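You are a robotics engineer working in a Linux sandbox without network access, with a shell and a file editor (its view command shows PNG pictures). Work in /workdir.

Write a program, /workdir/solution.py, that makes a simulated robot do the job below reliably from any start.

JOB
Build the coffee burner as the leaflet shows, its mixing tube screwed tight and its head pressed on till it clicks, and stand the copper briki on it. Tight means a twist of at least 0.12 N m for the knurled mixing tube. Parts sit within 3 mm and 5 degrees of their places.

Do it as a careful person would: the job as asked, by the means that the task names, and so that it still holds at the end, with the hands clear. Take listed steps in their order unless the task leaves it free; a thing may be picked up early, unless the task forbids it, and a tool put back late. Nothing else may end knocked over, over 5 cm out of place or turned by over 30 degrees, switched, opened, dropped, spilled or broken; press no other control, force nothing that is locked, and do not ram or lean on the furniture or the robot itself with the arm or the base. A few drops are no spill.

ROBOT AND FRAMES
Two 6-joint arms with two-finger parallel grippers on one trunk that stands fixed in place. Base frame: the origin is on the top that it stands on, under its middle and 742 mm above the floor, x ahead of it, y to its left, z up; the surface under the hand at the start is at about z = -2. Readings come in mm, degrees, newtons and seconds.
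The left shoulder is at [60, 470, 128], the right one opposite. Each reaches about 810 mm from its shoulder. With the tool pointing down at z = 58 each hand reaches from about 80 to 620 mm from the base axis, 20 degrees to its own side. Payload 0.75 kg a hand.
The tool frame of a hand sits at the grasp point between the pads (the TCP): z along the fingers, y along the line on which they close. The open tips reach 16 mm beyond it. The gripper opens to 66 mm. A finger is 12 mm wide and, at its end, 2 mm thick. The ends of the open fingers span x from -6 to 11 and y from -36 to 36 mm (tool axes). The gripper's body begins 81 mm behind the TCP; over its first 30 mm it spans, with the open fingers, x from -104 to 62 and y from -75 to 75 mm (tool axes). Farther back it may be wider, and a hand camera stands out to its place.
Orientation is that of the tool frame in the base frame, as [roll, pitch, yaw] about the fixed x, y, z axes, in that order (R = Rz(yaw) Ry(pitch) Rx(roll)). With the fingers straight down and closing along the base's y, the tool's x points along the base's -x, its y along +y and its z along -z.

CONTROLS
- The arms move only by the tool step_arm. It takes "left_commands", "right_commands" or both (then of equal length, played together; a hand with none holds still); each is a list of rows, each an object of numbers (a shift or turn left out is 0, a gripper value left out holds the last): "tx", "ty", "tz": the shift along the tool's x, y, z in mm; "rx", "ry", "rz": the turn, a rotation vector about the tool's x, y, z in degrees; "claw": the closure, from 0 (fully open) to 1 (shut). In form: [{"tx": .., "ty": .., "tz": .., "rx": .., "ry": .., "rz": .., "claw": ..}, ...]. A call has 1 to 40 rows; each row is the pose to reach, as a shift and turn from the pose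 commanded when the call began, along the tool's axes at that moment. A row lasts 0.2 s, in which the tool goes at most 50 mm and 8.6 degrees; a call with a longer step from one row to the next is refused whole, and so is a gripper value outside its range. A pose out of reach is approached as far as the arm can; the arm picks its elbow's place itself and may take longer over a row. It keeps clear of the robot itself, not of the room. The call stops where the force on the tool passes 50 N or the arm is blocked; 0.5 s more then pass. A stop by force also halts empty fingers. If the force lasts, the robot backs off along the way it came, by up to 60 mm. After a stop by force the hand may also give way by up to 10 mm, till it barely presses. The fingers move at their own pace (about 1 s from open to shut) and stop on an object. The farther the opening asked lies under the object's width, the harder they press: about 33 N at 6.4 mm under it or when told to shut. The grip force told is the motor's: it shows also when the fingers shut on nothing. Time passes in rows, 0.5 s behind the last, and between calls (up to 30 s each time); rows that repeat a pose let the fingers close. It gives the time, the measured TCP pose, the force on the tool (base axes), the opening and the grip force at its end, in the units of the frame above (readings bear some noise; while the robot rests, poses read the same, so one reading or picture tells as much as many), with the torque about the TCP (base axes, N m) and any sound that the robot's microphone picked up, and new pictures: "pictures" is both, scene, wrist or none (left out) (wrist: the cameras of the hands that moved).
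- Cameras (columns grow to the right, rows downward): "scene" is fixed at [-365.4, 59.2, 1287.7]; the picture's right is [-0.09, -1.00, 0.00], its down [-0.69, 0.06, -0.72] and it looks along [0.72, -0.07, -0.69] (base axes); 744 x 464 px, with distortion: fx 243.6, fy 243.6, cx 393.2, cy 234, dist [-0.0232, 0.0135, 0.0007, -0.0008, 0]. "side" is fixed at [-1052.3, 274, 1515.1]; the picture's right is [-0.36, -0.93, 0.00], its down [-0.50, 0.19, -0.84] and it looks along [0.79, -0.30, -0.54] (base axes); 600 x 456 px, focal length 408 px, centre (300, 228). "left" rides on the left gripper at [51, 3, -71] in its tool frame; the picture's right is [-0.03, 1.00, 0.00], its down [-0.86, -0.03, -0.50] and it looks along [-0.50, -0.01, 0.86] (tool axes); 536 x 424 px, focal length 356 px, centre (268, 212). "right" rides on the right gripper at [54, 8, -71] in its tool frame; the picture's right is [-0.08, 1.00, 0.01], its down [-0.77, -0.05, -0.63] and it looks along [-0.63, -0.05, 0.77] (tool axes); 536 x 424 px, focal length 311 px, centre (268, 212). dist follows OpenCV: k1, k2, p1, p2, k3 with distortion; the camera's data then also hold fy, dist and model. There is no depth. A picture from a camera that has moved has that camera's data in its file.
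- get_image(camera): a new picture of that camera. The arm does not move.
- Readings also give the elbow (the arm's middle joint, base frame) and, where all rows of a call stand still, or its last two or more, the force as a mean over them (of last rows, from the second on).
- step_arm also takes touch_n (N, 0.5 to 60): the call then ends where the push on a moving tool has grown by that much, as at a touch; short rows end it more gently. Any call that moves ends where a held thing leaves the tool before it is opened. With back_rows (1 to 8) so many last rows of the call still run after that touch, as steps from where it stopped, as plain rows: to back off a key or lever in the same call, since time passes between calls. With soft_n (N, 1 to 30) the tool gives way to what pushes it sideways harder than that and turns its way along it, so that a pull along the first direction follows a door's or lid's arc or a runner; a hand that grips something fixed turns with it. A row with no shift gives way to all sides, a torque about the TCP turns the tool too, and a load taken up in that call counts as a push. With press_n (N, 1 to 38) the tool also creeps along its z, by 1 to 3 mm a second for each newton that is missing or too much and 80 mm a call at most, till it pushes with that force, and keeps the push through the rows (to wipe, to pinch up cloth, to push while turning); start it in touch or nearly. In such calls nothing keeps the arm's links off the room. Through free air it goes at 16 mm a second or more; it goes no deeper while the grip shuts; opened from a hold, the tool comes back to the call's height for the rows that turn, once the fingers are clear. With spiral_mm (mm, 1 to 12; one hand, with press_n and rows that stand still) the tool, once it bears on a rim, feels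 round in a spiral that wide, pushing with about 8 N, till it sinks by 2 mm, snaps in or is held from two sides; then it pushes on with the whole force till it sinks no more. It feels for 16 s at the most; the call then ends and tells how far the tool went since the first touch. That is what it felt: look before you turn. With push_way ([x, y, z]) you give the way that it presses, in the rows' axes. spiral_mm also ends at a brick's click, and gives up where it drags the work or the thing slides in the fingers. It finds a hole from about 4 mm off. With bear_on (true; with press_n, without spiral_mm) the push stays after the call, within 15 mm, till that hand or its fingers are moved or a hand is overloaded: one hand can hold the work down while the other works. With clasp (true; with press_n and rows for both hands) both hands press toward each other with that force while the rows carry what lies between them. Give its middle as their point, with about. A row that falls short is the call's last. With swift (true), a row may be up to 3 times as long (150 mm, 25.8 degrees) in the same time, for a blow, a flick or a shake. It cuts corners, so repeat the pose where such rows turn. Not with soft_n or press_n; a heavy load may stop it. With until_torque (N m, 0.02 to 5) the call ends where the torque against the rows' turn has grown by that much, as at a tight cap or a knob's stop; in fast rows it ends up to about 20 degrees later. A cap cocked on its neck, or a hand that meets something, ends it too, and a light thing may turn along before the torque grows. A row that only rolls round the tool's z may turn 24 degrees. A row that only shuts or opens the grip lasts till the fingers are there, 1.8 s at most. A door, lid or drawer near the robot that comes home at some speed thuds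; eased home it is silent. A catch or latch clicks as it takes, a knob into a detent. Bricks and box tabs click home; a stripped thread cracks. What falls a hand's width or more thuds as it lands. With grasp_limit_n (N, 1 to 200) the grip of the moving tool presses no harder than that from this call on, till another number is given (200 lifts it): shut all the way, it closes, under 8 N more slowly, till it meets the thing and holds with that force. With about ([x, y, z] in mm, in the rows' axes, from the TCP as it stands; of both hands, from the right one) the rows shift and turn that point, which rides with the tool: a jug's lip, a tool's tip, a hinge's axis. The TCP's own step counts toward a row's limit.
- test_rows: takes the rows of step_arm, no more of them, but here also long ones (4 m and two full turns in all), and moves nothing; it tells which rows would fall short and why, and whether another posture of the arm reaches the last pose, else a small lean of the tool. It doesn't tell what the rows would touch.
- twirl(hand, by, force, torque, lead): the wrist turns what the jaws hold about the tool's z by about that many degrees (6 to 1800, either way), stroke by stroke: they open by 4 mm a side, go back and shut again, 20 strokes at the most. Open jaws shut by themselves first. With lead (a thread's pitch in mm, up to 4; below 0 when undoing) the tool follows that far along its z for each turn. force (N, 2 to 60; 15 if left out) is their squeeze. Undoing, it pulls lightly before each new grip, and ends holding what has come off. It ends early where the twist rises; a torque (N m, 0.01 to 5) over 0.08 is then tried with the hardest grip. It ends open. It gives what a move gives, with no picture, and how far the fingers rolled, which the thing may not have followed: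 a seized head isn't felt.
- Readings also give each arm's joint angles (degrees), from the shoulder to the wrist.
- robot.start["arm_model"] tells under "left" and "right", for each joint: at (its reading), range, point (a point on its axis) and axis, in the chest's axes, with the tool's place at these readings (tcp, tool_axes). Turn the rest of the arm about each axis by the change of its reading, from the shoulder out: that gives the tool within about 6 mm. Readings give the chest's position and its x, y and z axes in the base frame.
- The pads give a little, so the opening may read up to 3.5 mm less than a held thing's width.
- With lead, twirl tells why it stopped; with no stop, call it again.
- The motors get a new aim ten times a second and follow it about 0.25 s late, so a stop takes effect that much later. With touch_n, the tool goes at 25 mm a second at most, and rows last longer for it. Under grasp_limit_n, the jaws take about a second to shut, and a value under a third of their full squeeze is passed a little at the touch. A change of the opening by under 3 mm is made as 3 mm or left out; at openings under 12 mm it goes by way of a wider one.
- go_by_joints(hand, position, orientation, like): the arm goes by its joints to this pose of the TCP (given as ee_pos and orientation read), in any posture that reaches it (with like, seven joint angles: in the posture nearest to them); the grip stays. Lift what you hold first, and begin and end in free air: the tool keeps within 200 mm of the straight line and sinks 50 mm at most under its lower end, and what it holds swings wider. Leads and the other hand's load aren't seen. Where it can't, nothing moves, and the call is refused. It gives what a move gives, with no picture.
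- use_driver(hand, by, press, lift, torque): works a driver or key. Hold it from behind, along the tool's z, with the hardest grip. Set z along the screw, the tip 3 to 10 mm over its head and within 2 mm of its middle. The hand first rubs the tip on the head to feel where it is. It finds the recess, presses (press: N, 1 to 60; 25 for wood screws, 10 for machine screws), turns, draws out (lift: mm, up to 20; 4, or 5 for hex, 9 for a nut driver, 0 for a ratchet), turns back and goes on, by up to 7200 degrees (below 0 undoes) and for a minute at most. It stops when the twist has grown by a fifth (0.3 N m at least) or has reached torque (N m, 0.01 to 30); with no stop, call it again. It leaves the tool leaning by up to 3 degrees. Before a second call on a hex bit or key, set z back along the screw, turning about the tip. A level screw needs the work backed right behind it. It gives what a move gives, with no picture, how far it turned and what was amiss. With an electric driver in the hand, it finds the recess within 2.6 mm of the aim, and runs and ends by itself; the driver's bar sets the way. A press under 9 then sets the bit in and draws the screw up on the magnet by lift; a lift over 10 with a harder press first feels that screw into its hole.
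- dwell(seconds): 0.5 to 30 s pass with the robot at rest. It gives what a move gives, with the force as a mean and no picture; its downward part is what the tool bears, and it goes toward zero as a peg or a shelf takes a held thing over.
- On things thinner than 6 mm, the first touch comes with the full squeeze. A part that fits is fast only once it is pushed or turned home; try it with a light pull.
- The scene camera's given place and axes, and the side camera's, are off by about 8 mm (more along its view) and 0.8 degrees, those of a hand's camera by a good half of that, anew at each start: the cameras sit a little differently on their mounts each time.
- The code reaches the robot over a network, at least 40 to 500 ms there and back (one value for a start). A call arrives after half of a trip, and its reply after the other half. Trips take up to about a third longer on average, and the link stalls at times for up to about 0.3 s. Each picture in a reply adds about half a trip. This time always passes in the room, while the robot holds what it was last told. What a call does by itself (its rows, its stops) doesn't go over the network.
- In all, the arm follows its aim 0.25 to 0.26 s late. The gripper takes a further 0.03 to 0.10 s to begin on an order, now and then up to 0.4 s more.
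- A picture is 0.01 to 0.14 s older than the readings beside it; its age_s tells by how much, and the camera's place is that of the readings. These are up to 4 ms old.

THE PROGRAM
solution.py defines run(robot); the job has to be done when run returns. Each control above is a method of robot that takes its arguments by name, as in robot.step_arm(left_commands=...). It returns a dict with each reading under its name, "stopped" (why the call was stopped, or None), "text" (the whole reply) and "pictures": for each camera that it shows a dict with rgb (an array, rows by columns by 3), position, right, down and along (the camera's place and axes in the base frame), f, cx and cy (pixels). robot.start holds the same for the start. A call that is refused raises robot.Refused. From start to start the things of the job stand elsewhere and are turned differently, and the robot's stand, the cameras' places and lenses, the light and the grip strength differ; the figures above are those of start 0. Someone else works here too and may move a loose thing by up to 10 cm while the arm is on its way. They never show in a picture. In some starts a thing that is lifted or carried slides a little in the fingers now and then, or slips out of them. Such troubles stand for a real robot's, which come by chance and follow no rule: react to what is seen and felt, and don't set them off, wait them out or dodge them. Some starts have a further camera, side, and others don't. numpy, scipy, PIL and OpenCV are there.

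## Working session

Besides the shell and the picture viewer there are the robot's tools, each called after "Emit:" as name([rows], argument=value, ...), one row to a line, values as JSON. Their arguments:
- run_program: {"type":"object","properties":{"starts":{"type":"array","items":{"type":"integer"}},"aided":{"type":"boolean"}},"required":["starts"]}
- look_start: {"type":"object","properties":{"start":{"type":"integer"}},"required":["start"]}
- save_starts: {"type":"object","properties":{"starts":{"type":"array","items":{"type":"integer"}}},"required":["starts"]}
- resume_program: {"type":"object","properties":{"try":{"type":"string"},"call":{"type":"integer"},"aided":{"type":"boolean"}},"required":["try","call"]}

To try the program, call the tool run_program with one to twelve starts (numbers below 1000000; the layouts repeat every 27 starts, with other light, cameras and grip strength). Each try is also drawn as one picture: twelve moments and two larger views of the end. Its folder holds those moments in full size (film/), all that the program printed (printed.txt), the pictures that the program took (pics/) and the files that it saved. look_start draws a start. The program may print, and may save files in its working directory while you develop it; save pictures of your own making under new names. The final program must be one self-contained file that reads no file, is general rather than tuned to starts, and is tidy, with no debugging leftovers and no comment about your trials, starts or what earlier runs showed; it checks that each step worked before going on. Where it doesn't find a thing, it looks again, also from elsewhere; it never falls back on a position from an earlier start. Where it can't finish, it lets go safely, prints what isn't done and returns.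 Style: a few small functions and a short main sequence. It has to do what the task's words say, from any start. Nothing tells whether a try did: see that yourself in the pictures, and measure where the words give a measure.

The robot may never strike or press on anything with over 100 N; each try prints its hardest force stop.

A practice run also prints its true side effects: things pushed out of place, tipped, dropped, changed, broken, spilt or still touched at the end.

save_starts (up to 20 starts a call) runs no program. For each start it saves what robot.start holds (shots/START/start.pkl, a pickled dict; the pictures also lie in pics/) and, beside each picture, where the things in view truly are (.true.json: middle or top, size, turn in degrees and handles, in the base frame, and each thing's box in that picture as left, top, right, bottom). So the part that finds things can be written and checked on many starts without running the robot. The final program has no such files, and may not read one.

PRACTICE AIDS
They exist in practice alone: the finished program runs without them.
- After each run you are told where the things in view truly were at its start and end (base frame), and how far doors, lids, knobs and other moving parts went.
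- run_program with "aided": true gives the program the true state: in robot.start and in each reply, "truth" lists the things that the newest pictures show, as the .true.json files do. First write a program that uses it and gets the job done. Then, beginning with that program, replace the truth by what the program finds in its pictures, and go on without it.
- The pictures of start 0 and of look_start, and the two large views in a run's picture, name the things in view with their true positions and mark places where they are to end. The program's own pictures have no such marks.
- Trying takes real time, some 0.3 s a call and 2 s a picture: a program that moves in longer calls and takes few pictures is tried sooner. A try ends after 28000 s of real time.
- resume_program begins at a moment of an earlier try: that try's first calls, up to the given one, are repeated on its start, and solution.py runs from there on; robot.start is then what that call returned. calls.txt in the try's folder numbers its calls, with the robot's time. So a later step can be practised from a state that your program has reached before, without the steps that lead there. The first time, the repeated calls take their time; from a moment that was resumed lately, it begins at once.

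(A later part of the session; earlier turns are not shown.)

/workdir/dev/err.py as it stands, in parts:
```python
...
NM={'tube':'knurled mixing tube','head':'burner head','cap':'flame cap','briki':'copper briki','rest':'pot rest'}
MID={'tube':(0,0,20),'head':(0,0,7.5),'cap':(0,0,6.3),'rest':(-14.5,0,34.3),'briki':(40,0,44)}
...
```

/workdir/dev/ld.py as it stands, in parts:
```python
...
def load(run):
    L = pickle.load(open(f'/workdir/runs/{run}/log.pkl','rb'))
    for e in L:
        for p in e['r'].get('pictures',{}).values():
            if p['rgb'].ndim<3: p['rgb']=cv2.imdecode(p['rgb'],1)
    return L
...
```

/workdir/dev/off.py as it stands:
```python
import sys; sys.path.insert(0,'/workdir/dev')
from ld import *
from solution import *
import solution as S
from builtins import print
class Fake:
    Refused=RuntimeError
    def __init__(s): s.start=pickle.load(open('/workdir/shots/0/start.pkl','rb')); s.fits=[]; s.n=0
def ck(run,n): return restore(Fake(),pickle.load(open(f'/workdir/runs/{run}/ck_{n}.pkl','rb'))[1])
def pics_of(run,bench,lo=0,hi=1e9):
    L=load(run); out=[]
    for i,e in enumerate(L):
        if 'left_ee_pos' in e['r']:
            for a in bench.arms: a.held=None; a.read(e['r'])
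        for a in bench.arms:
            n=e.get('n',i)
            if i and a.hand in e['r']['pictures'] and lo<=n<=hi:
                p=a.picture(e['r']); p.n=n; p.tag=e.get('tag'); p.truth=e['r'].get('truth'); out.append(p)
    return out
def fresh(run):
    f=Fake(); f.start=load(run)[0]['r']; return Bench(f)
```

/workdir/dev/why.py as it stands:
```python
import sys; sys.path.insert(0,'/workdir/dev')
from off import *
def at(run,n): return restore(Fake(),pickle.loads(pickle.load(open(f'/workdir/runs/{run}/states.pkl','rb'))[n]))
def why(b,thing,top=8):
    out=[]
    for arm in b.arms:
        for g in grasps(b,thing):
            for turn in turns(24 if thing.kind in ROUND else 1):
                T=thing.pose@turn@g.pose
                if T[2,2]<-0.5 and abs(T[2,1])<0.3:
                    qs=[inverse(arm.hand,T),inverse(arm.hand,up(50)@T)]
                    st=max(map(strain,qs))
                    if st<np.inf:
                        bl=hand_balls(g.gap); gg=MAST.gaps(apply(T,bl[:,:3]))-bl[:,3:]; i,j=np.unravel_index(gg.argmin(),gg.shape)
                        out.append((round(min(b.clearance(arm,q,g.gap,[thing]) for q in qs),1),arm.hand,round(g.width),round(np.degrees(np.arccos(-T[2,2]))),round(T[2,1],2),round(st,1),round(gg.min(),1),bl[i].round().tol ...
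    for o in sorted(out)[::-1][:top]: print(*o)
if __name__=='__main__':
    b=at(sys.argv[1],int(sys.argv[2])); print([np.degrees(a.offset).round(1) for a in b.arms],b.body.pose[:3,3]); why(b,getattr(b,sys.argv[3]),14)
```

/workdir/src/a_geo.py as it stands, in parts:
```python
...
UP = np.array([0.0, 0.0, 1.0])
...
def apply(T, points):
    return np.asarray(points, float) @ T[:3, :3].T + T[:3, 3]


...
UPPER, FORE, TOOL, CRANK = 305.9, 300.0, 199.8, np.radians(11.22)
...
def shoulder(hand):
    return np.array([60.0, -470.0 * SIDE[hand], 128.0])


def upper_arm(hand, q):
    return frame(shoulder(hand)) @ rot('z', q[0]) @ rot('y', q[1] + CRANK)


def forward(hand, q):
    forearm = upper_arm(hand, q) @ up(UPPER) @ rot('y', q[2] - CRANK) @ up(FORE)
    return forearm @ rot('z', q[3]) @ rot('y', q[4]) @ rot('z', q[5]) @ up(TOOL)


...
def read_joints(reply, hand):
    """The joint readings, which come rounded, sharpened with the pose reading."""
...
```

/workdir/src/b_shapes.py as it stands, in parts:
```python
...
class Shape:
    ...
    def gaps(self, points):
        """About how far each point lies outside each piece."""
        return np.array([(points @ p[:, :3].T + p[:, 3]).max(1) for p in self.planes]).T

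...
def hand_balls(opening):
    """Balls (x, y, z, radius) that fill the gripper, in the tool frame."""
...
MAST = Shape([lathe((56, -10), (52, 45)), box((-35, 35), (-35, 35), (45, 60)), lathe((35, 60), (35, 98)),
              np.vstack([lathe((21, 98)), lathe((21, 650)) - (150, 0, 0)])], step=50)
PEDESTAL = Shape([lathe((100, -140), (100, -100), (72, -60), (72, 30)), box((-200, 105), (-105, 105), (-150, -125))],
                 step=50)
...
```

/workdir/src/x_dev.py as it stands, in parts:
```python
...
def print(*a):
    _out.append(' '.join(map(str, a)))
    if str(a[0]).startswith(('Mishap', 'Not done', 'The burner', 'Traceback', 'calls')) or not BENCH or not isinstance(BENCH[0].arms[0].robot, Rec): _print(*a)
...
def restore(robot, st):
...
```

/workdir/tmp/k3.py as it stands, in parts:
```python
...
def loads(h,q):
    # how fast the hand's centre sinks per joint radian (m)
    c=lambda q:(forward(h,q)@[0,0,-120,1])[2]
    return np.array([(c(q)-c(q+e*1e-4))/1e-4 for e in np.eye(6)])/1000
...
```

Emit:
run_program(starts=[206,207,208,209,210,211,212,213], aided=true)

```text
start 206: the program ran to its end; ended at 1040 s after 674 calls; force stops 0; side effects: none; picture: runs/030_start206/film.png
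truly, at the start (base frame, mm): burner body middle [223.0, 36.0, 48.0], turned 31.0 degrees; flame cap middle [-12.0, 243.0, -3.0], turned -148.0 degrees; pot rest middle [163.0, -293.0, 30.0], turned -127.0 degrees; pot rest middle [193.0, -315.0, 30.0], turned -127.0 degrees; pot rest middle [222.0, -337.0, 30.0], turned -127.0 degrees; pot rest middle [251.0, -359.0, 30.0], turned -127.0 degrees; copper briki middle [132.0, -177.0, 35.0], turned 178.0 degrees; knurled mixing tube middle [121.0, 228.0, 2.0], turned 89.0 degrees; burner head middle [196.0, 404.0, -2.0], turned 95.0 degrees; leaflet middle [465.0, 52.0, 131.0], turned -90.0 degrees; pot rest rack middle [199.0, -337.0, 1.0], turned -127.0 degrees; ouzo glass middle [619.0, -444.0, 40.0], turned -100.0 degrees
truly, at the end (base frame, mm): burner body middle [221.0, 38.0, 48.0], turned 30.0 degrees; flame cap middle [222.0, 38.0, 133.0], turned 18.0 degrees; pot rest middle [240.0, 8.0, 118.0], turned -60.0 degrees; pot rest middle [191.0, 20.0, 118.0], turned -150.0 degrees; pot rest middle [204.0, 68.0, 118.0], turned 121.0 degrees; copper briki middle [255.0, 61.0, 197.0], turned 31.0 degrees; knurled mixing tube middle [221.0, 38.0, 105.0], turned -167.0 degrees; burner head middle [221.0, 38.0, 125.0], turned 171.0 degrees; pot rest rack middle [196.0, -340.0, 1.0], turned -126.0 degrees; cappuccino cup middle [440.0, 591.0, 23.0], turned -142.0 degrees
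Mishap: the left arm stopped short (stopped in row 6 (left hand): the held thing left the tool; the commanded pose is now the measured one)
The burner is built and the briki is on it.
calls 674 cpu 51

start 207: the program ran to its end; ended at 1292 s after 731 calls; force stops 0; side effects: none; picture: runs/030_start207/film.png
truly, at the start (base frame, mm): burner body middle [243.0, 49.0, 54.0], turned 102.0 degrees; flame cap middle [214.0, 232.0, 4.0], turned -116.0 degrees; pot rest middle [198.0, -95.0, 37.0], turned -77.0 degrees; pot rest middle [233.0, -87.0, 37.0], turned -77.0 degrees; pot rest middle [269.0, -79.0, 37.0], turned -77.0 degrees; pot rest middle [304.0, -71.0, 37.0], turned -77.0 degrees; copper briki middle [193.0, -254.0, 42.0], turned 13.0 degrees; knurled mixing tube middle [125.0, 130.0, 9.0], turned 98.0 degrees; burner head middle [61.0, 293.0, 5.0], turned -109.0 degrees; leaflet middle [491.0, 72.0, 135.0], turned -88.0 degrees; pot rest rack middle [254.0, -97.0, 8.0], turned -77.0 degrees; ouzo glass middle [494.0, -407.0, 50.0], turned -103.0 degrees
truly, at the end (base frame, mm): burner body middle [241.0, 51.0, 54.0], turned 103.0 degrees; flame cap middle [242.0, 51.0, 139.0], turned -138.0 degrees; pot rest middle [197.0, -97.0, 37.0], turned -78.0 degrees; pot rest middle [234.0, 86.0, 125.0], turned 103.0 degrees; pot rest middle [276.0, 59.0, 125.0], turned 12.0 degrees; pot rest middle [206.0, 44.0, 125.0], turned -167.0 degrees; copper briki middle [193.0, -254.0, 42.0], turned 13.0 degrees; knurled mixing tube middle [241.0, 51.0, 111.0], turned 149.0 degrees; burner head middle [241.0, 51.0, 131.0], turned 28.0 degrees; pot rest rack middle [253.0, -100.0, 8.0], turned -78.0 degrees; ouzo glass middle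 [494.0, -407.0, 50.0], turned -103.0 degrees; cappuccino cup middle [525.0, 578.0, 32.0], turned -137.0 degrees
Mishap: the right arm stopped short (stopped in row 6 (right hand): the held thing left the tool; the commanded pose is now the measured one)
Mishap: no grasp brings the rest to its seat
Mishap: the rack is not found
Mishap: no grasp brings the rest to its seat
Mishap: the rack is not found
Traceback line 1424, in run
    job(R)
    ~~~^^^
  File "solution.py", line 1301, in job
    while steps and persist(bench, steps[0][1]):
                    ~~~~~~~^^^^^^^^^^^^^^^^^^^^
  File "solution.py", line 1288, in persist
    mishap(bench, attempt)  # DEBUG
    ~~~~~~^^^^^^^^^^^^^^^^
  File "solution.py", line 1387, in mishap
    if R.mishaps > MAX_MISHAPS: raise RuntimeError('too many mishaps')
                                ^^^^^^^^^^^^^^^^^^^^^^^^^^^^^^^^^^^^^^
RuntimeError: too many mishaps

calls 731 cpu 88

start 208: the program ran to its end; ended at 1115 s after 674 calls; force stops 0; side effects: none; picture: runs/030_start208/film.png
truly, at the start (base frame, mm): burner body middle [207.0, 38.0, 47.0], turned 109.0 degrees; flame cap middle [35.0, 98.0, -3.0], turned 148.0 degrees; pot rest middle [2.0, -93.0, 30.0], turned -96.0 degrees; pot rest middle [38.0, -97.0, 30.0], turned -96.0 degrees; pot rest middle [74.0, -101.0, 30.0], turned -96.0 degrees; pot rest middle [110.0, -105.0, 30.0], turned -96.0 degrees; copper briki middle [145.0, -317.0, 35.0], turned 9.0 degrees; knurled mixing tube middle [230.0, -129.0, 2.0], turned 100.0 degrees; burner head middle [154.0, 271.0, -1.0], turned 43.0 degrees; leaflet middle [395.0, 93.0, 133.0], turned -82.0 degrees; pot rest rack middle [54.0, -114.0, 2.0], turned -96.0 degrees
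truly, at the end (base frame, mm): burner body middle [207.0, 108.0, 47.0], turned 110.0 degrees; flame cap middle [207.0, 108.0, 131.0], turned 32.0 degrees; pot rest middle [175.0, 96.0, 117.0], turned -160.0 degrees; pot rest middle [240.0, 119.0, 117.0], turned 20.0 degrees; pot rest middle [220.0, 76.0, 117.0], turned -70.0 degrees; pot rest middle [196.0, 140.0, 117.0], turned 110.0 degrees; copper briki middle [222.0, 68.0, 194.0], turned -70.0 degrees; knurled mixing tube middle [207.0, 108.0, 103.0], turned -53.0 degrees; burner head middle [207.0, 108.0, 123.0], turned 4.0 degrees; cappuccino cup middle [371.0, 543.0, 27.0], turned -70.0 degrees
Mishap: the briki does not sit right
The burner is built and the briki is on it.
calls 674 cpu 61

start 209: the program ran to its end; ended at 909 s after 587 calls; force stops 1, the hardest at 50 N; side effects: none; picture: runs/030_start209/film.png
truly, at the start (base frame, mm): burner body middle [167.0, 124.0, 51.0], turned 127.0 degrees; flame cap middle [221.0, -16.0, 1.0], turned -27.0 degrees; pot rest middle [28.0, -252.0, 34.0], turned -61.0 degrees; pot rest middle [60.0, -235.0, 34.0], turned -61.0 degrees; pot rest middle [92.0, -217.0, 34.0], turned -61.0 degrees; pot rest middle [124.0, -200.0, 34.0], turned -61.0 degrees; copper briki middle [31.0, -113.0, 38.0], turned -176.0 degrees; knurled mixing tube middle [58.0, 233.0, 6.0], turned -144.0 degrees; burner head middle [25.0, 322.0, 2.0], turned -115.0 degrees; leaflet middle [437.0, -12.0, 127.0], turned -89.0 degrees; pot rest rack middle [83.0, -239.0, 5.0], turned -61.0 degrees; cappuccino cup middle [327.0, 515.0, 30.0], turned -71.0 degrees
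truly, at the end (base frame, mm): burner body middle [168.0, 126.0, 51.0], turned 126.0 degrees; flame cap middle [168.0, 126.0, 135.0], turned -17.0 degrees; pot rest middle [28.0, -252.0, 34.0], turned -61.0 degrees; pot rest middle [60.0, -235.0, 34.0], turned -61.0 degrees; pot rest middle [92.0, -217.0, 34.0], turned -61.0 degrees; pot rest middle [124.0, -200.0, 34.0], turned -61.0 degrees; copper briki middle [31.0, -113.0, 38.0], turned -176.0 degrees; knurled mixing tube middle [168.0, 126.0, 107.0], turned 162.0 degrees; burner head middle [168.0, 126.0, 127.0], turned -45.0 degrees; pot rest rack middle [83.0, -239.0, 5.0], turned -61.0 degrees; cappuccino cup middle [327.0, 515.0, 30.0], turned -71.0 degrees
Mishap: the left arm stopped short (stopped in row 9 (left hand): the held thing left the tool; the commanded pose is now the measured one)
Mishap: the left arm stopped short (stopped in row 2 (left hand): the force on the tool passed its limit at 50 N (the readings are from after the stop); the commanded pose is now the measured one)
Mishap: the left arm stopped short (out of reach)
Mishap: the head is not seen where it should be
Mishap: the right arm stopped short (out of reach)
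Traceback line 1424, in run
    job(R)
    ~~~^^^
  File "solution.py", line 1301, in job
    while steps and persist(bench, steps[0][1]):
                    ~~~~~~~^^^^^^^^^^^^^^^^^^^^
  File "solution.py", line 1288, in persist
    mishap(bench, attempt)  # DEBUG
    ~~~~~~^^^^^^^^^^^^^^^^
  File "solution.py", line 1387, in mishap
    if R.mishaps > MAX_MISHAPS: raise RuntimeError('too many mishaps')
                                ^^^^^^^^^^^^^^^^^^^^^^^^^^^^^^^^^^^^^^
RuntimeError: too many mishaps

calls 587 cpu 50

start 210: the program ran to its end; ended at 1056 s after 696 calls; force stops 0; side effects: none; picture: runs/030_start210/film.png
truly, at the start (base frame, mm): burner body middle [159.0, 9.0, 51.0], turned -82.0 degrees; flame cap middle [260.0, 188.0, 2.0], turned -73.0 degrees; pot rest middle [226.0, -288.0, 34.0], turned -118.0 degrees; pot rest middle [257.0, -304.0, 34.0], turned -118.0 degrees; pot rest middle [288.0, -321.0, 34.0], turned -118.0 degrees; pot rest middle [319.0, -337.0, 34.0], turned -118.0 degrees; copper briki middle [96.0, -149.0, 39.0], turned -164.0 degrees; knurled mixing tube middle [9.0, 80.0, 7.0], turned 156.0 degrees; burner head middle [89.0, 259.0, 4.0], turned 117.0 degrees; pot rest rack middle [266.0, -325.0, 7.0], turned -118.0 degrees; cappuccino cup middle [550.0, 586.0, 31.0], turned -49.0 degrees; leaflet middle [497.0, 132.0, 134.0], turned -78.0 degrees
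truly, at the end (base frame, mm): burner body middle [161.0, 9.0, 51.0], turned -85.0 degrees; flame cap middle [161.0, 9.0, 132.0], turned -98.0 degrees; pot rest middle [194.0, 13.0, 118.0], turned 5.0 degrees; pot rest middle [163.0, -24.0, 118.0], turned -85.0 degrees; pot rest middle [127.0, 8.0, 118.0], turned -175.0 degrees; pot rest middle [157.0, 42.0, 118.0], turned 95.0 degrees; copper briki middle [163.0, -30.0, 194.0], turned -86.0 degrees; knurled mixing tube middle [161.0, 9.0, 105.0], turned 69.0 degrees; burner head middle [161.0, 9.0, 124.0], turned 122.0 degrees; pot rest rack middle [264.0, -326.0, 7.0], turned -118.0 degrees; cappuccino cup middle [550.0, 586.0, 31.0], turned -49.0 degrees
Mishap: the briki does not sit right
Mishap: the briki does not sit right
Mishap: the briki does not sit right
The burner is built and the briki is on it.
calls 696 cpu 57

start 211: the program ran to its end; ended at 1104 s after 754 calls; force stops 1, the hardest at 50 N; side effects: none; picture: runs/030_start211/film.png
truly, at the start (base frame, mm): burner body middle [163.0, 2.0, 57.0], turned -112.0 degrees; flame cap middle [263.0, 230.0, 5.0], turned -105.0 degrees; pot rest middle [155.0, -160.0, 39.0], turned -80.0 degrees; pot rest middle [192.0, -153.0, 39.0], turned -80.0 degrees; pot rest middle [230.0, -147.0, 39.0], turned -80.0 degrees; pot rest middle [268.0, -140.0, 39.0], turned -80.0 degrees; copper briki middle [315.0, -347.0, 44.0], turned -138.0 degrees; knurled mixing tube middle [178.0, 105.0, 10.0], turned 58.0 degrees; burner head middle [126.0, 223.0, 6.0], turned -170.0 degrees; leaflet middle [443.0, 69.0, 130.0], turned -100.0 degrees; pot rest rack middle [214.0, -165.0, 9.0], turned -80.0 degrees; ouzo glass middle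 [579.0, -539.0, 49.0], turned -74.0 degrees
truly, at the end (base frame, mm): burner body middle [166.0, 5.0, 57.0], turned -110.0 degrees; flame cap middle [165.0, 5.0, 147.0], turned -43.0 degrees; pot rest middle [177.0, 40.0, 132.0], turned 70.0 degrees; pot rest middle [84.0, -143.0, 0.0], turned 119.0 degrees; pot rest middle [232.0, -147.0, 39.0], turned -79.0 degrees; pot rest middle [269.0, -140.0, 39.0], turned -79.0 degrees; copper briki middle [315.0, -347.0, 44.0], turned -138.0 degrees; knurled mixing tube middle [166.0, 5.0, 117.0], turned 119.0 degrees; burner head middle [166.0, 5.0, 138.0], turned 33.0 degrees; pot rest rack middle [216.0, -166.0, 9.0], turned -79.0 degrees; leaflet middle [443.0, 69.0, 130.0], turned -100.0 degrees
Mishap: the left arm stopped short (stopped in row 4 (left hand): the held thing left the tool; the commanded pose is now the measured one)
Mishap: the left arm stopped short (stopped in row 8 (left hand): the held thing left the tool; the commanded pose is now the measured one)
Mishap: the left arm stopped short (stopped in row 3 (left hand): the force on the tool passed its limit at 50 N (the readings are from after the stop); the commanded pose is now the measured one)
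Mishap: the left arm stopped short (stopped in row 6 (left hand): the held thing left the tool; the commanded pose is now the measured one)
Mishap: the right arm stopped short (stopped in row 14 (right hand): the held thing left the tool; the commanded pose is now the measured one)
Traceback line 1424, in run
    job(R)
    ~~~^^^
  File "solution.py", line 1301, in job
    while steps and persist(bench, steps[0][1]):
                    ~~~~~~~^^^^^^^^^^^^^^^^^^^^
  File "solution.py", line 1288, in persist
    mishap(bench, attempt)  # DEBUG
    ~~~~~~^^^^^^^^^^^^^^^^
  File "solution.py", line 1387, in mishap
    if R.mishaps > MAX_MISHAPS: raise RuntimeError('too many mishaps')
                                ^^^^^^^^^^^^^^^^^^^^^^^^^^^^^^^^^^^^^^
RuntimeError: too many mishaps

calls 754 cpu 58

start 212: the program ran to its end; ended at 1210 s after 654 calls; force stops 0; side effects: none; picture: runs/030_start212/film.png
truly, at the start (base frame, mm): burner body middle [215.0, -58.0, 48.0], turned -103.0 degrees; flame cap middle [-48.0, 111.0, -3.0], turned -34.0 degrees; pot rest middle [265.0, -265.0, 30.0], turned 121.0 degrees; pot rest middle [234.0, -284.0, 30.0], turned 121.0 degrees; pot rest middle [202.0, -303.0, 30.0], turned 121.0 degrees; pot rest middle [170.0, -322.0, 30.0], turned 121.0 degrees; copper briki middle [11.0, -144.0, 35.0], turned 171.0 degrees; knurled mixing tube middle [204.0, 70.0, 2.0], turned -3.0 degrees; burner head middle [196.0, 201.0, -2.0], turned 117.0 degrees; cappuccino cup middle [444.0, 463.0, 27.0], turned -123.0 degrees; pot rest rack middle [210.0, -281.0, 1.0], turned 121.0 degrees; ouzo glass middle [563.0, -498.0, 40.0], turned -92.0 degrees; wine jug middle [396.0, 823.0, 45.0], turned -31.0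 degrees
truly, at the end (base frame, mm): burner body middle [213.0, -57.0, 48.0], turned -108.0 degrees; flame cap middle [213.0, -57.0, 134.0], turned 8.0 degrees; pot rest middle [223.0, -23.0, 119.0], turned 72.0 degrees; pot rest middle [179.0, -46.0, 119.0], turned 162.0 degrees; pot rest middle [202.0, -90.0, 119.0], turned -108.0 degrees; pot rest middle [246.0, -68.0, 119.0], turned -18.0 degrees; copper briki middle [200.0, -94.0, 199.0], turned -108.0 degrees; knurled mixing tube middle [213.0, -57.0, 106.0], turned -171.0 degrees; burner head middle [213.0, -57.0, 126.0], turned 7.0 degrees; pot rest rack middle [207.0, -283.0, 1.0], turned 121.0 degrees; cappuccino cup middle [444.0, 463.0, 27.0], turned -123.0 degrees; ouzo glass middle [563.0, -498.0, 40.0], turned -92.0 degrees
Mishap: the briki does not sit right
Mishap: the briki does not sit right
Mishap: the briki does not sit right
The burner is built and the briki is on it.
calls 654 cpu 57

start 213: the program ran to its end; ended at 1086 s after 672 calls; force stops 0; side effects: the hand isn't clear of gazaki rest2; picture: runs/030_start213/film.png
truly, at the start (base frame, mm): burner body middle [146.0, 38.0, 45.0], turned -99.0 degrees; flame cap middle [275.0, 301.0, -4.0], turned -141.0 degrees; pot rest middle [147.0, -331.0, 28.0], turned 84.0 degrees; pot rest middle [112.0, -328.0, 28.0], turned 84.0 degrees; pot rest middle [77.0, -324.0, 28.0], turned 84.0 degrees; pot rest middle [42.0, -321.0, 28.0], turned 84.0 degrees; copper briki middle [121.0, -118.0, 33.0], turned 26.0 degrees; knurled mixing tube middle [241.0, 116.0, 1.0], turned -108.0 degrees; burner head middle [13.0, -130.0, -3.0], turned 163.0 degrees; cappuccino cup middle [619.0, 507.0, 24.0], turned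 -98.0 degrees; pot rest rack middle [96.0, -312.0, 0.0], turned 84.0 degrees; leaflet middle [356.0, -60.0, 128.0], turned -101.0 degrees; ouzo glass middle [470.0, -527.0, 41.0], turned -21.0 degrees; wine jug middle [677.0, 779.0, 48.0], turned -51.0 degrees
truly, at the end (base frame, mm): burner body middle [146.0, 39.0, 45.0], turned -99.0 degrees; flame cap middle [146.0, 39.0, 127.0], turned -96.0 degrees; pot rest middle [151.0, 74.0, 113.0], turned 81.0 degrees; pot rest middle [179.0, 35.0, 113.0], turned -8.0 degrees; pot rest middle [78.0, -327.0, 28.0], turned 83.0 degrees; pot rest middle [43.0, -322.0, 28.0], turned 83.0 degrees; copper briki middle [121.0, -118.0, 33.0], turned 26.0 degrees; knurled mixing tube middle [146.0, 39.0, 100.0], turned -42.0 degrees; burner head middle [146.0, 39.0, 119.0], turned 66.0 degrees; pot rest rack middle [97.0, -315.0, 0.0], turned 83.0 degrees; leaflet middle [356.0, -60.0, 128.0], turned -101.0 degrees; ouzo glass middle [470.0, -527.0, 41.0], turned -21.0 degrees
Mishap: the tube is not seen where it should be
Mishap: the left arm stopped short (stopped in row 9 (left hand): the held thing left the tool; the commanded pose is now the measured one)
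Mishap: the right arm stopped short (out of reach)
Mishap: the right arm stopped short (out of reach)
Mishap: the right arm stopped short (out of reach)
Traceback line 1424, in run
    job(R)
    ~~~^^^
  File "solution.py", line 1301, in job
    while steps and persist(bench, steps[0][1]):
                    ~~~~~~~^^^^^^^^^^^^^^^^^^^^
  File "solution.py", line 1288, in persist
    mishap(bench, attempt)  # DEBUG
    ~~~~~~^^^^^^^^^^^^^^^^
  File "solution.py", line 1387, in mishap
    if R.mishaps > MAX_MISHAPS: raise RuntimeError('too many mishaps')
                                ^^^^^^^^^^^^^^^^^^^^^^^^^^^^^^^^^^^^^^
RuntimeError: too many mishaps

calls 672 cpu 78
```

```bash
cd /workdir; cat > dev/slips.py <<'E'
"""slips.py glob: every slip event"""
import sys,glob; sys.path.insert(0,'/workdir/dev')
from why import *
from err import NM,MID
for run in sorted(glob.glob(f'/workdir/runs/{sys.argv[1]}')):
    try: L=pickle.load(open(run+'/log.pkl','rb')); st=pickle.load(open(run+'/states.pkl','rb'))
    except Exception: continue
    t0=None; carries=0; held_t=0
    for i,e in enumerate(L):
        if e['n']-1 not in st: continue
        s=pickle.loads(st[e['n']-1]); a=[a for a in s['arms'] if a['held']]
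        if not a: t0=None; continue
        a=a[0]; h=a['hand']; t=s['things'][a['held']]; r=e['r']
        if t0 is None: t0=L[i-1]['r']['time']; z0=L[i-1]['r'][h+'_ee_pos']; carries+=1
        if 'left the tool' in (r.get('stopped') or ''):
            prev=[x['r'] for x in L[:i] if 'time' in x['r']][-1]
            tt=[(x['centre'],x['tilt']) for x in r.get('truth',[]) if x['name']==NM[t['kind']]]
            if t['kind']=='rest': tt=[x for x in tt if x[0] not in [y['centre'] for y in prev.get('truth',[])]]
            print(run[-12:],e['n'],t['kind'],'since grip',round(prev['time']-t0,1),round(r['time']-t0,1),'from',z0,'at',r[h+'_ee_pos'],'w',prev[h+'_gripper_width'],prev[h+'_grip_force'],'lean',round(np.degrees(np.arccos(-a['hold'][2,2]))),r.get('heard'),tt)
    print(run[-12:],'carries',carries)
E
python dev/slips.py '0[23]*' | grep -v "carries 0"
```

```text
s/023_start1 carries 9
s/023_start6 carries 5
s/023_start8 carries 8
/024_start44 carries 2
/024_start45 carries 7
s/024_start6 carries 8
027_start201 carries 2
028_start200 carries 8
028_start201 177 tube since grip 0.0 2.8 from [211.7, 148.2, 20.5] at [210.6, 146.2, 58.6] w 21.1 33.3 lean 49 None [([197.0, 155.0, 4.0], 90)]
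028_start201 228 tube since grip 0.0 3.1 from [206.6, 146.4, 16.3] at [205.2, 143.4, 53.0] w 21.0 32.8 lean 49 None [([190.0, 161.0, 4.0], 90)]
028_start201 carries 5
028_start202 carries 9
028_start203 carries 9
029_start201 765 rest since grip 114.9 117.0 from [251.6, -425.3, 72.6] at [346.2, -73.0, 212.3] w 42.6 32.6 lean 5 None [([331.0, -129.0, -5.0], 90)]
029_start201 carries 7
029_start202 carries 9
030_start206 426 cap since grip 0.0 2.2 from [-10.9, 242.7, 8.8] at [-11.0, 242.4, 40.2] w 43.3 33.1 lean 1 None [([-21.0, 252.0, -3.0], 0)]
030_start206 carries 9
030_start207 470 rest since grip 0.0 2.3 from [205.7, -94.7, 73.2] at [205.9, -95.2, 101.6] w 42.3 30.8 lean 41 None [([268.0, -79.0, 37.0], 0)]
030_start207 carries 7
030_start208 carries 9
030_start209 114 tube since grip 0.0 2.9 from [63.1, 233.2, 16.3] at [61.5, 236.3, 60.2] w 20.8 30.6 lean 49 None [([51.0, 232.0, 6.0], 90)]
030_start209 carries 4
030_start210 carries 11
030_start211 111 tube since grip 2.4 4.4 from [175.2, 105.9, 16.6] at [188.2, 175.5, 104.8] w 22.1 31.5 lean 49 None [([184.0, 124.0, 10.0], 90)]
030_start211 503 head since grip 0.0 2.5 from [129.9, 218.5, 19.2] at [131.6, 218.0, 63.1] w 43.7 31.8 lean 1 None [([126.0, 222.0, 6.0], 0)]
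030_start211 617 cap since grip 2.4 4.6 from [266.7, 227.5, 19.6] at [231.9, 122.0, 158.8] w 45.2 32.0 lean 0 thud [([211.0, 110.0, 5.0], 0)]
030_start211 754 rest since grip 2.4 6.4 from [194.4, -157.4, 80.8] at [120.3, -82.7, 216.9] w 44.5 31.1 lean 12 thud [([84.0, -143.0, 0.0], 90)]
030_start211 carries 8
030_start212 carries 11
030_start213 501 cap since grip 0.0 2.6 from [278.9, 300.4, 9.6] at [278.2, 301.8, 55.9] w 41.6 33.2 lean 0 None [([269.0, 301.0, -4.0], 0)]
030_start213 carries 7
```

```bash
cd /workdir; for s in 209 211 213; do echo "--- $s"; grep -B3 -A1 "^Mishap" runs/030_start$s/out.txt | grep -v "^--" | sed 's/the commanded pose is now the measured one//; s/"[a-z]* joints allow[^"]*",//' | cut -c1-260 | grep -B4 "!!.*\(limit\|short by\|taken\)"; done
```

```text
--- 209
      tight  0.059 0.18874999999999997
== #458 head cost 0.9 left lean 12 w 42.6 to [171.48 125.63 124.35]
   #461 look head 0.8 [-2.03 -0.54 -1.16] [-0.13  0.02  0.  ]
Mishap: the left arm stopped short (stopped in row 2 (left hand): the force on the tool passed its limit at 50 N (the readings are from after the stop); )
   !! #466 [ 'stops so far: 1, the hardest at 50 N', 'stopped in row 2 (left hand): the force on the tool passed its limit at 50 N (the readings are from after the stop); '] [56.1, 65.9]
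== #468 head cost 1.4 left lean 12 w 42.6 to [171.48 125.63 124.35]
Mishap: the left arm stopped short (out of reach)
   !! #472 ["left hand out of reach, approached as far as the arm can: row 2 (row 2: the arm would meet the robot's body; short by 10.0 mm and 0.0 degrees)",  'stops so far: 1, the hardest at 50 N'] [56.1, 65.9]
== #474 head cost 2.7 left lean 41 w 42.6 to [171.48 125.63 124.35]
   #478 look head 0.04 [-8.55 14.09  1.45] [-0.01 -0.02  0.01]
   #480 look head 0.03 [-7.91 -0.92 -0.36] [ 0.   -0.01 -0.01]
Mishap: the head is not seen where it should be
   !! #480 ['taken'] [56.1, 65.9]
   #581 look cap 0.9 [ 0.16 -0.33 -1.02] [ 0.16 -0.18  0.  ]
   seat cap [ 0.36  0.03 -1.02  0.23  0.08  0.  ]
== #581 rest cost 4.7 right lean 49 w 42.7 to [212.99 154.57  84.82]
Mishap: the right arm stopped short (out of reach)
   !! #587 ["right hand out of reach, approached as far as the arm can: row 5 (row 5: the arm would meet the robot's body; short by 17.0 mm and 6.0 degrees)",  'stops so far: 1, the hardest at 50 N'] [65.5, 52.9]
--- 211
      press 20 [-1.8, 0.6, 17.4] [  3.39   2.21 137.62]
      press 27 [0.4, -2.1, 24.5] [  3.45   2.12 136.91]
   #591 heard: snap
Mishap: the left arm stopped short (stopped in row 3 (left hand): the force on the tool passed its limit at 50 N (the readings are from after the stop); )
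   !! #591 [ 'heard: snap', 'stops so far: 1, the hardest at 50 N', 'stopped in row 3 (left hand): the force on the tool passed its limit at 50 N (the readings are from after the stop); '] [16.9, 66.1]
--- 213
== #93 tube cost 7.5 left lean 90 w 21.7 to [ 80.3  200.    -1.39]
   #96 look tube 0.1 [-12.77   6.45   0.61] [0.   0.   2.62]
   #98 look tube 0.12 [-13.5    4.09   0.26] [ 0.   -0.   -1.25]
Mishap: the tube is not seen where it should be
   !! #98 ['taken'] [35.8, 65.9]
--
   seat rest [ 0.21  0.96  1.05 -1.77 -2.51  0.69]
== #644 rest cost 3.6 right lean 0 w 41.9 to [138.89 -10.59  76.16]
   #647 look rest 0.97 [ 1.37 -0.8  -0.89] [ 0.   -0.01 -2.08]
Mishap: the right arm stopped short (out of reach)
   !! #650 ["right hand out of reach, approached as far as the arm can: row 3 (row 3: the arm would meet the robot's body; short by 8.0 mm and 0.0 degrees)", "right joints allow a turn about the tool's z of: [0.0, -100.0]"] [65.9, 51.8]
== #652 rest cost 2.5 right lean 12 w 41.9 to [138.89 -10.59  76.16]
   #657 look rest 0.82 [ 0.38 -0.47  0.69] [-0.05  0.09 -0.14]
Mishap: the right arm stopped short (out of reach)
   !! #660 ["right hand out of reach, approached as far as the arm can: row 3 (row 3: the arm would meet the robot's body; short by 3.0 mm and 0.0 degrees)", "right joints allow a turn about the tool's z of: [0.0, -10.0]"] [65.9, 51.8]
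== #662 rest cost 4.5 right lean 41 w 41.9 to [138.89 -10.59  76.16]
   #669 look rest 0.91 [ 0.57 -1.1  -1.04] [ 0.06 -0.04 -1.92]
Mishap: the right arm stopped short (out of reach)
   !! #672 ["right hand out of reach, approached as far as the arm can: row 3 (row 3: the arm would meet the robot's body; short by 5.0 mm and 0.0 degrees)", "right joints allow a turn about the tool's z of: [170.0, -30.0]"] [65.9, 51.8]
```

```bash
cd /workdir; cat > dev/meet.py <<'E'
import sys,glob,re; sys.path.insert(0,'/workdir/dev')
from why import *
for run in sorted(glob.glob(f'/workdir/runs/{sys.argv[1]}')):
    try: L=pickle.load(open(run+'/log.pkl','rb')); st=pickle.load(open(run+'/states.pkl','rb'))
    except Exception: continue
    for i,e in enumerate(L):
        r=e['r']
        if 'short by' in r['text'] or 'limit' in (r.get('stopped') or ''):
            h='left' if 'left_commands' in e['kw'] else 'right'
            q=read_joints(r,h); T=forward(h,q); b=restore(Fake(),pickle.loads(st[e['n']-1])); arm=[a for a in b.arms if a.hand==h][0]
            bl=hand_balls(r[h+'_gripper_width']); P=apply(T,bl[:,:3]); g=PEDESTAL.gaps(P-shoulder(h))-bl[:,3:]
            al=apply(inv(upper_arm(h,q)),P); ua=(norm(al-al.clip(0,UPPER*UP),axis=1)-bl[:,3])
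            print(run[-12:],e['n'],h,np.degrees(q).round(),T[:3,3].round(),'ped',g.min(0).round(),bl[g.min(1).argmin()].round(),'upper',ua.min().round(),'mast',(MAST.gaps(P).min(1)-bl[:,3]).min().round(),re.findall(r'short by[^)]*',r['text']),r[h+'_force'])
E
python dev/meet.py '0[123]*'; python dev/ms.py 030_209:461,478,480 030_213:96,647,669
```

```text
s/016_start6 97 right [  76.   12.  124.   63.   54. -125.] [  5. -91.  57.] ped [191. 171.] [  0.  56. -95.  23.] upper 250.0 mast 2.0 ['short by 7.0 mm and 1.0 degrees'] [0.5, 1.2, 3.1]
s/016_start6 104 right [  77.   11.  124.   63.   54. -124.] [ -1. -90.  59.] ped [193. 171.] [  0.  56. -95.  23.] upper 251.0 mast 2.0 ['short by 6.0 mm and 0.0 degrees'] [0.2, 1.7, 2.4]
s/016_start6 111 right [  77.   11.  124.   63.   54. -125.] [ -1. -90.  61.] ped [193. 171.] [  0.  56. -95.  23.] upper 251.0 mast 3.0 ['short by 9.0 mm and 0.0 degrees'] [1.0, 0.9, 2.8]
s/016_start6 118 right [  77.   11.  124.   63.   54. -125.] [ -3. -90.  62.] ped [193. 172.] [  0.  56. -95.  23.] upper 251.0 mast 2.0 ['short by 10.0 mm and 0.0 degrees'] [0.5, 0.2, 2.8]
s/016_start6 125 right [  77.   11.  124.   63.   54. -125.] [ -2. -91.  61.] ped [193. 171.] [  0.  56. -95.  23.] upper 251.0 mast 3.0 ['short by 8.0 mm and 0.0 degrees'] [0.5, 1.1, 3.2]
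s/016_start6 132 right [  77.   11.  124.   62.   54. -124.] [ -2. -91.  62.] ped [193. 171.] [  0.  56. -95.  23.] upper 251.0 mast 3.0 ['short by 10.0 mm and 0.0 degrees'] [-1.1, 1.6, 2.6]Traceback (most recent call last):
  File "/workdir/dev/meet.py", line 10, in <module>
    q=read_joints(r,h); T=forward(h,q); b=restore(Fake(),pickle.loads(st[e['n']-1])); arm=[a for a in b.arms if a.hand==h][0]
  File "/workdir/solution.py", line 114, in read_joints
    q = np.radians(np.delete(reply[hand + '_joint angles'], 2) * [s, 1, 1, s, 1, s])
                             ~~~~~^^^^^^^^^^^^^^^^^^^^^^^^
KeyError: 'right_joint angles'
```

View /workdir/tmp/a.png

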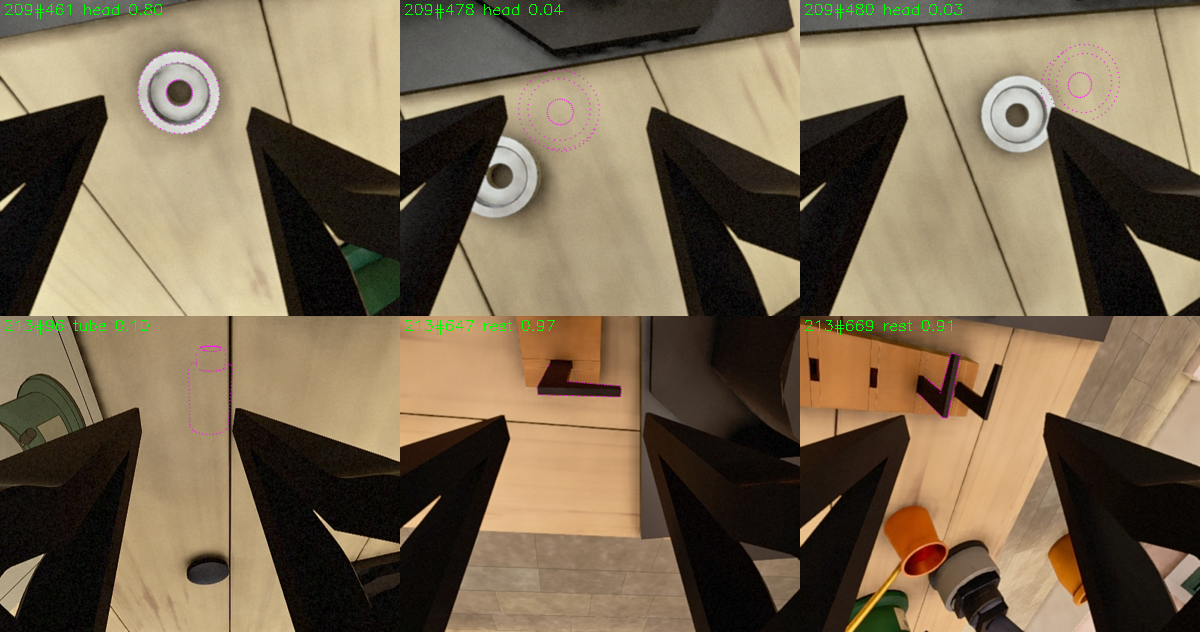

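```bash
cd /workdir; sed -i "s/if 'short by' in r\['text'\] or/if e['name']=='step_arm' and 'short by' in r['text'] or/" dev/meet.py; python dev/meet.py '0[23]*'; python - <<'E'
import pickle,numpy as np
L=pickle.load(open('/workdir/runs/030_start209/log.pkl','rb'))
for e in L[461:473]:
    r=e['r']
    if 'left_ee_pos' in r: print(e['n'],e['name'],r['left_ee_pos'],r['left_orientation'],r['left_force'],r['left_joint angles'],[t['centre'] for t in r['truth'] if t['name']=='burner head'],{k:round(v,1) for k,v in e['kw'].get('left_commands',[{}])[-1].items()})
print([ (j['range']) for j in L[0]['r']['arm_model']['left']['joints']] if 'joints' in L[0]['r']['arm_model']['left'] else L[0]['r']['arm_model']['left'])
E
```

```text
027_start200 96 left [-159.   -5.  134.   15.   89.   17.] [-58. 370.  90.] ped [40. 74.] [  7. -19.  14.   2.] upper 134.0 mast 258.0 ['short by 21.0 mm and 0.0 degrees'] [-1.5, 0.3, 3.7]
030_start209 466 left [-102.  -13.  149.   -0.   57.    2.] [ 26. 319.  22.] ped [25. 24.] [ 10. -35.  -6.   5.] upper 108.0 mast 132.0 [] [0.1, 0.0, 0.3]
030_start209 472 left [-111.  -24.  147.    7.   68. -147.] [ 27. 322.  68.] ped [24. 48.] [-20.  47. -55.  13.] upper 100.0 mast 199.0 ['short by 10.0 mm and 0.0 degrees'] [-0.3, -1.3, 2.1]
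030_start209 587 right [156. -11. 143. -46.  75. -58.] [ -41. -272.   99.] ped [62. 86.] [  0.  56. -95.  23.] upper 133.0 mast 198.0 ['short by 17.0 mm and 6.0 degrees'] [0.0, 0.5, 2.1]
030_start211 591 left [-78.  27.  65.   2.  89.  -7.] [167.  -2. 158.] ped [356. 304.] [ 48.   0. -85.  20.] upper 258.0 mast 92.0 [] [0.4, -3.0, 4.0]
030_start213 650 right [ 99. -35. 150.  -1.  64. -71.] [  38. -320.   81.] ped [ 7. 62.] [  0.  56. -95.  23.] upper 87.0 mast 203.0 ['short by 8.0 mm and 0.0 degrees'] [-1.8, 0.9, 3.2]
030_start213 660 right [111. -29. 149. -11.  66. 126.] [  40. -318.   75.] ped [16. 55.] [-20. -45. -55.  13.] upper 93.0 mast 197.0 ['short by 3.0 mm and 0.0 degrees'] [0.5, 1.7, 2.4]
030_start213 672 right [  41.  -15.  149.   30.   78. -145.] [  81. -324.   74.] ped [12. 54.] [  0.  56. -95.  23.] upper 88.0 mast 219.0 ['short by 5.0 mm and 0.0 degrees'] [0.0, 0.9, 1.8]
462 step_arm [24.4, 321.3, 53.7] [-179.1, -13.1, 76.4] [0.1, -0.4, 2.3] [102.6, -18.7, 0.0, 146.3, 0.7, 65.5, -1.3] [[-24.0, 307.0, 2.0]] {'tx': -1.9, 'ty': -2.4, 'tz': 7.6, 'rx': 0.2, 'ry': 0.5, 'rz': 0.5}
463 step_arm [26.2, 320.0, 31.6] [-179.6, -12.9, 77.2] [0.5, -0.5, 1.2] [102.3, -14.7, 0.0, 148.4, 0.4, 59.2, -0.7] [[-24.0, 307.0, 2.0]] {'tx': -4.8, 'ty': 2.5, 'tz': 21.5, 'rx': -0.1, 'ry': 0.0, 'rz': -1.0}
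464 step_arm [26.1, 318.9, 22.4] [-179.5, -12.9, 76.7] [1.6, 1.2, 24.1] [102.3, -12.6, 0.0, 149.0, 0.3, 56.7, -1.2] [[-24.0, 307.0, 2.0]] {'tx': -3.1, 'ty': -0.9, 'tz': 13.7, 'rx': 0.0, 'ry': 0.0, 'rz': 0.6}
465 step_arm [26.1, 319.0, 22.4] [-179.5, -12.9, 76.7] [4.2, 4.4, 29.2] [102.3, -12.6, 0.0, 149.0, 0.4, 56.7, -1.2] [[-24.0, 307.0, 2.0]] {'tx': 0.0, 'ty': -0.6, 'tz': 0.0, 'rx': -0.2, 'ry': 0.0, 'rz': -0.3}
466 step_arm [26.0, 318.8, 22.4] [-179.4, -12.8, 76.2] [0.1, 0.0, 0.3] [102.3, -12.7, 0.0, 149.0, 0.4, 56.6, -1.7] [[-25.0, 307.0, 2.0]] {'tx': 0.6, 'ty': 0.8, 'tz': 4.6, 'rx': 0.1, 'ry': 0.1, 'rz': 0.0}
467 step_arm [26.0, 318.8, 22.4] [-179.4, -12.8, 76.2] [0.1, 1.4, 1.0] [102.3, -12.7, 0.0, 149.0, 0.4, 56.6, -1.7] [[-25.0, 307.0, 2.0]] {'tx': 0.0, 'ty': -0.0, 'tz': -0.0, 'rx': 0.0, 'ry': 0.0, 'rz': -0.0}
468 step_arm [25.8, 320.0, 56.1] [-179.3, -13.2, 76.3] [1.5, 0.2, -3.8] [102.4, -18.7, 0.0, 145.8, 0.4, 66.2, -1.5] [[-25.0, 307.0, 2.0]] {'tx': 5.7, 'ty': -0.7, 'tz': -37.2, 'rx': 0.1, 'ry': -0.6, 'rz': 0.2}
469 step_arm [25.8, 320.0, 56.1] [-179.3, -13.2, 76.3] [0.5, -0.2, -4.0] [102.4, -18.7, 0.0, 145.8, 0.4, 66.2, -1.5] [[-25.0, 307.0, 2.0]] {'tx': 0.0, 'ty': -0.0, 'tz': -0.0, 'rx': -0.0, 'ry': 0.0, 'rz': 0.0, 'claw': 0.1}
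470 go_by_joints [25.4, 319.0, 58.6] [-179.4, -12.2, 76.3] [-0.7, -2.6, -2.2] [102.4, -19.6, 0.0, 145.8, 0.4, 66.2, -1.5] [[-25.0, 307.0, 2.0]] {}
471 step_arm [21.5, 309.9, 108.8] [179.4, 11.7, -148.2] [0.1, -1.2, 2.1] [111.4, -26.2, 0.0, 139.6, -6.7, 76.4, 145.3] [[-25.0, 307.0, 2.0]] {'tx': 4.1, 'ty': -2.8, 'tz': -46.4, 'rx': -1.1, 'ry': -11.4, 'rz': -136.0}
472 step_arm [27.3, 322.3, 67.9] [179.2, 12.3, -148.1] [-0.3, -1.3, 2.1] [111.3, -23.8, 0.0, 146.8, -7.2, 67.5, 146.6] [[-25.0, 307.0, 2.0]] {'tx': -5.2, 'ty': 7.8, 'tz': 51.3, 'rx': -0.6, 'ry': -0.6, 'rz': -0.4}
{'at': [51.42, 14.28, 0.0, 69.49, 0.07, 97.56, 51.13], 'range': [[-175.0, 175.0], [-104.0, 70.0], [0.0, 0.0], [2.0, 178.0], [-175.0, 175.0], [-105.0, 126.0], [-175.0, 175.0]], 'point': [[60.0, 470.0, -48.0], [60.0, 470.0, 0.0], [60.0, 470.0, 0.0], [142.1, 367.0, 276.1], [266.1, 211.6, 297.8], [328.1, 133.9, 308.6], [326.5, 135.7, 203.9]], 'axis': [[0.0, 0.0, -1.0], [0.7817, 0.6237, 0.0], [0.0, 0.0, 0.0], [0.7817, 0.6237, 0.0], [-0.62, 0.7771, -0.1084], [0.7818, 0.6235, -0.0012], [0.0155, -0.0175, 0.9997]], 'slides': [False, False, False, False, False, False, False], 'tcp': [325.1, 137.4, 108.9], 'tool_axes': [[-0.9999, 0.0042, 0.0148], [0.0044, 0.9998, 0.0174], [-0.0147, 0.0175, -0.9997]]}
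```

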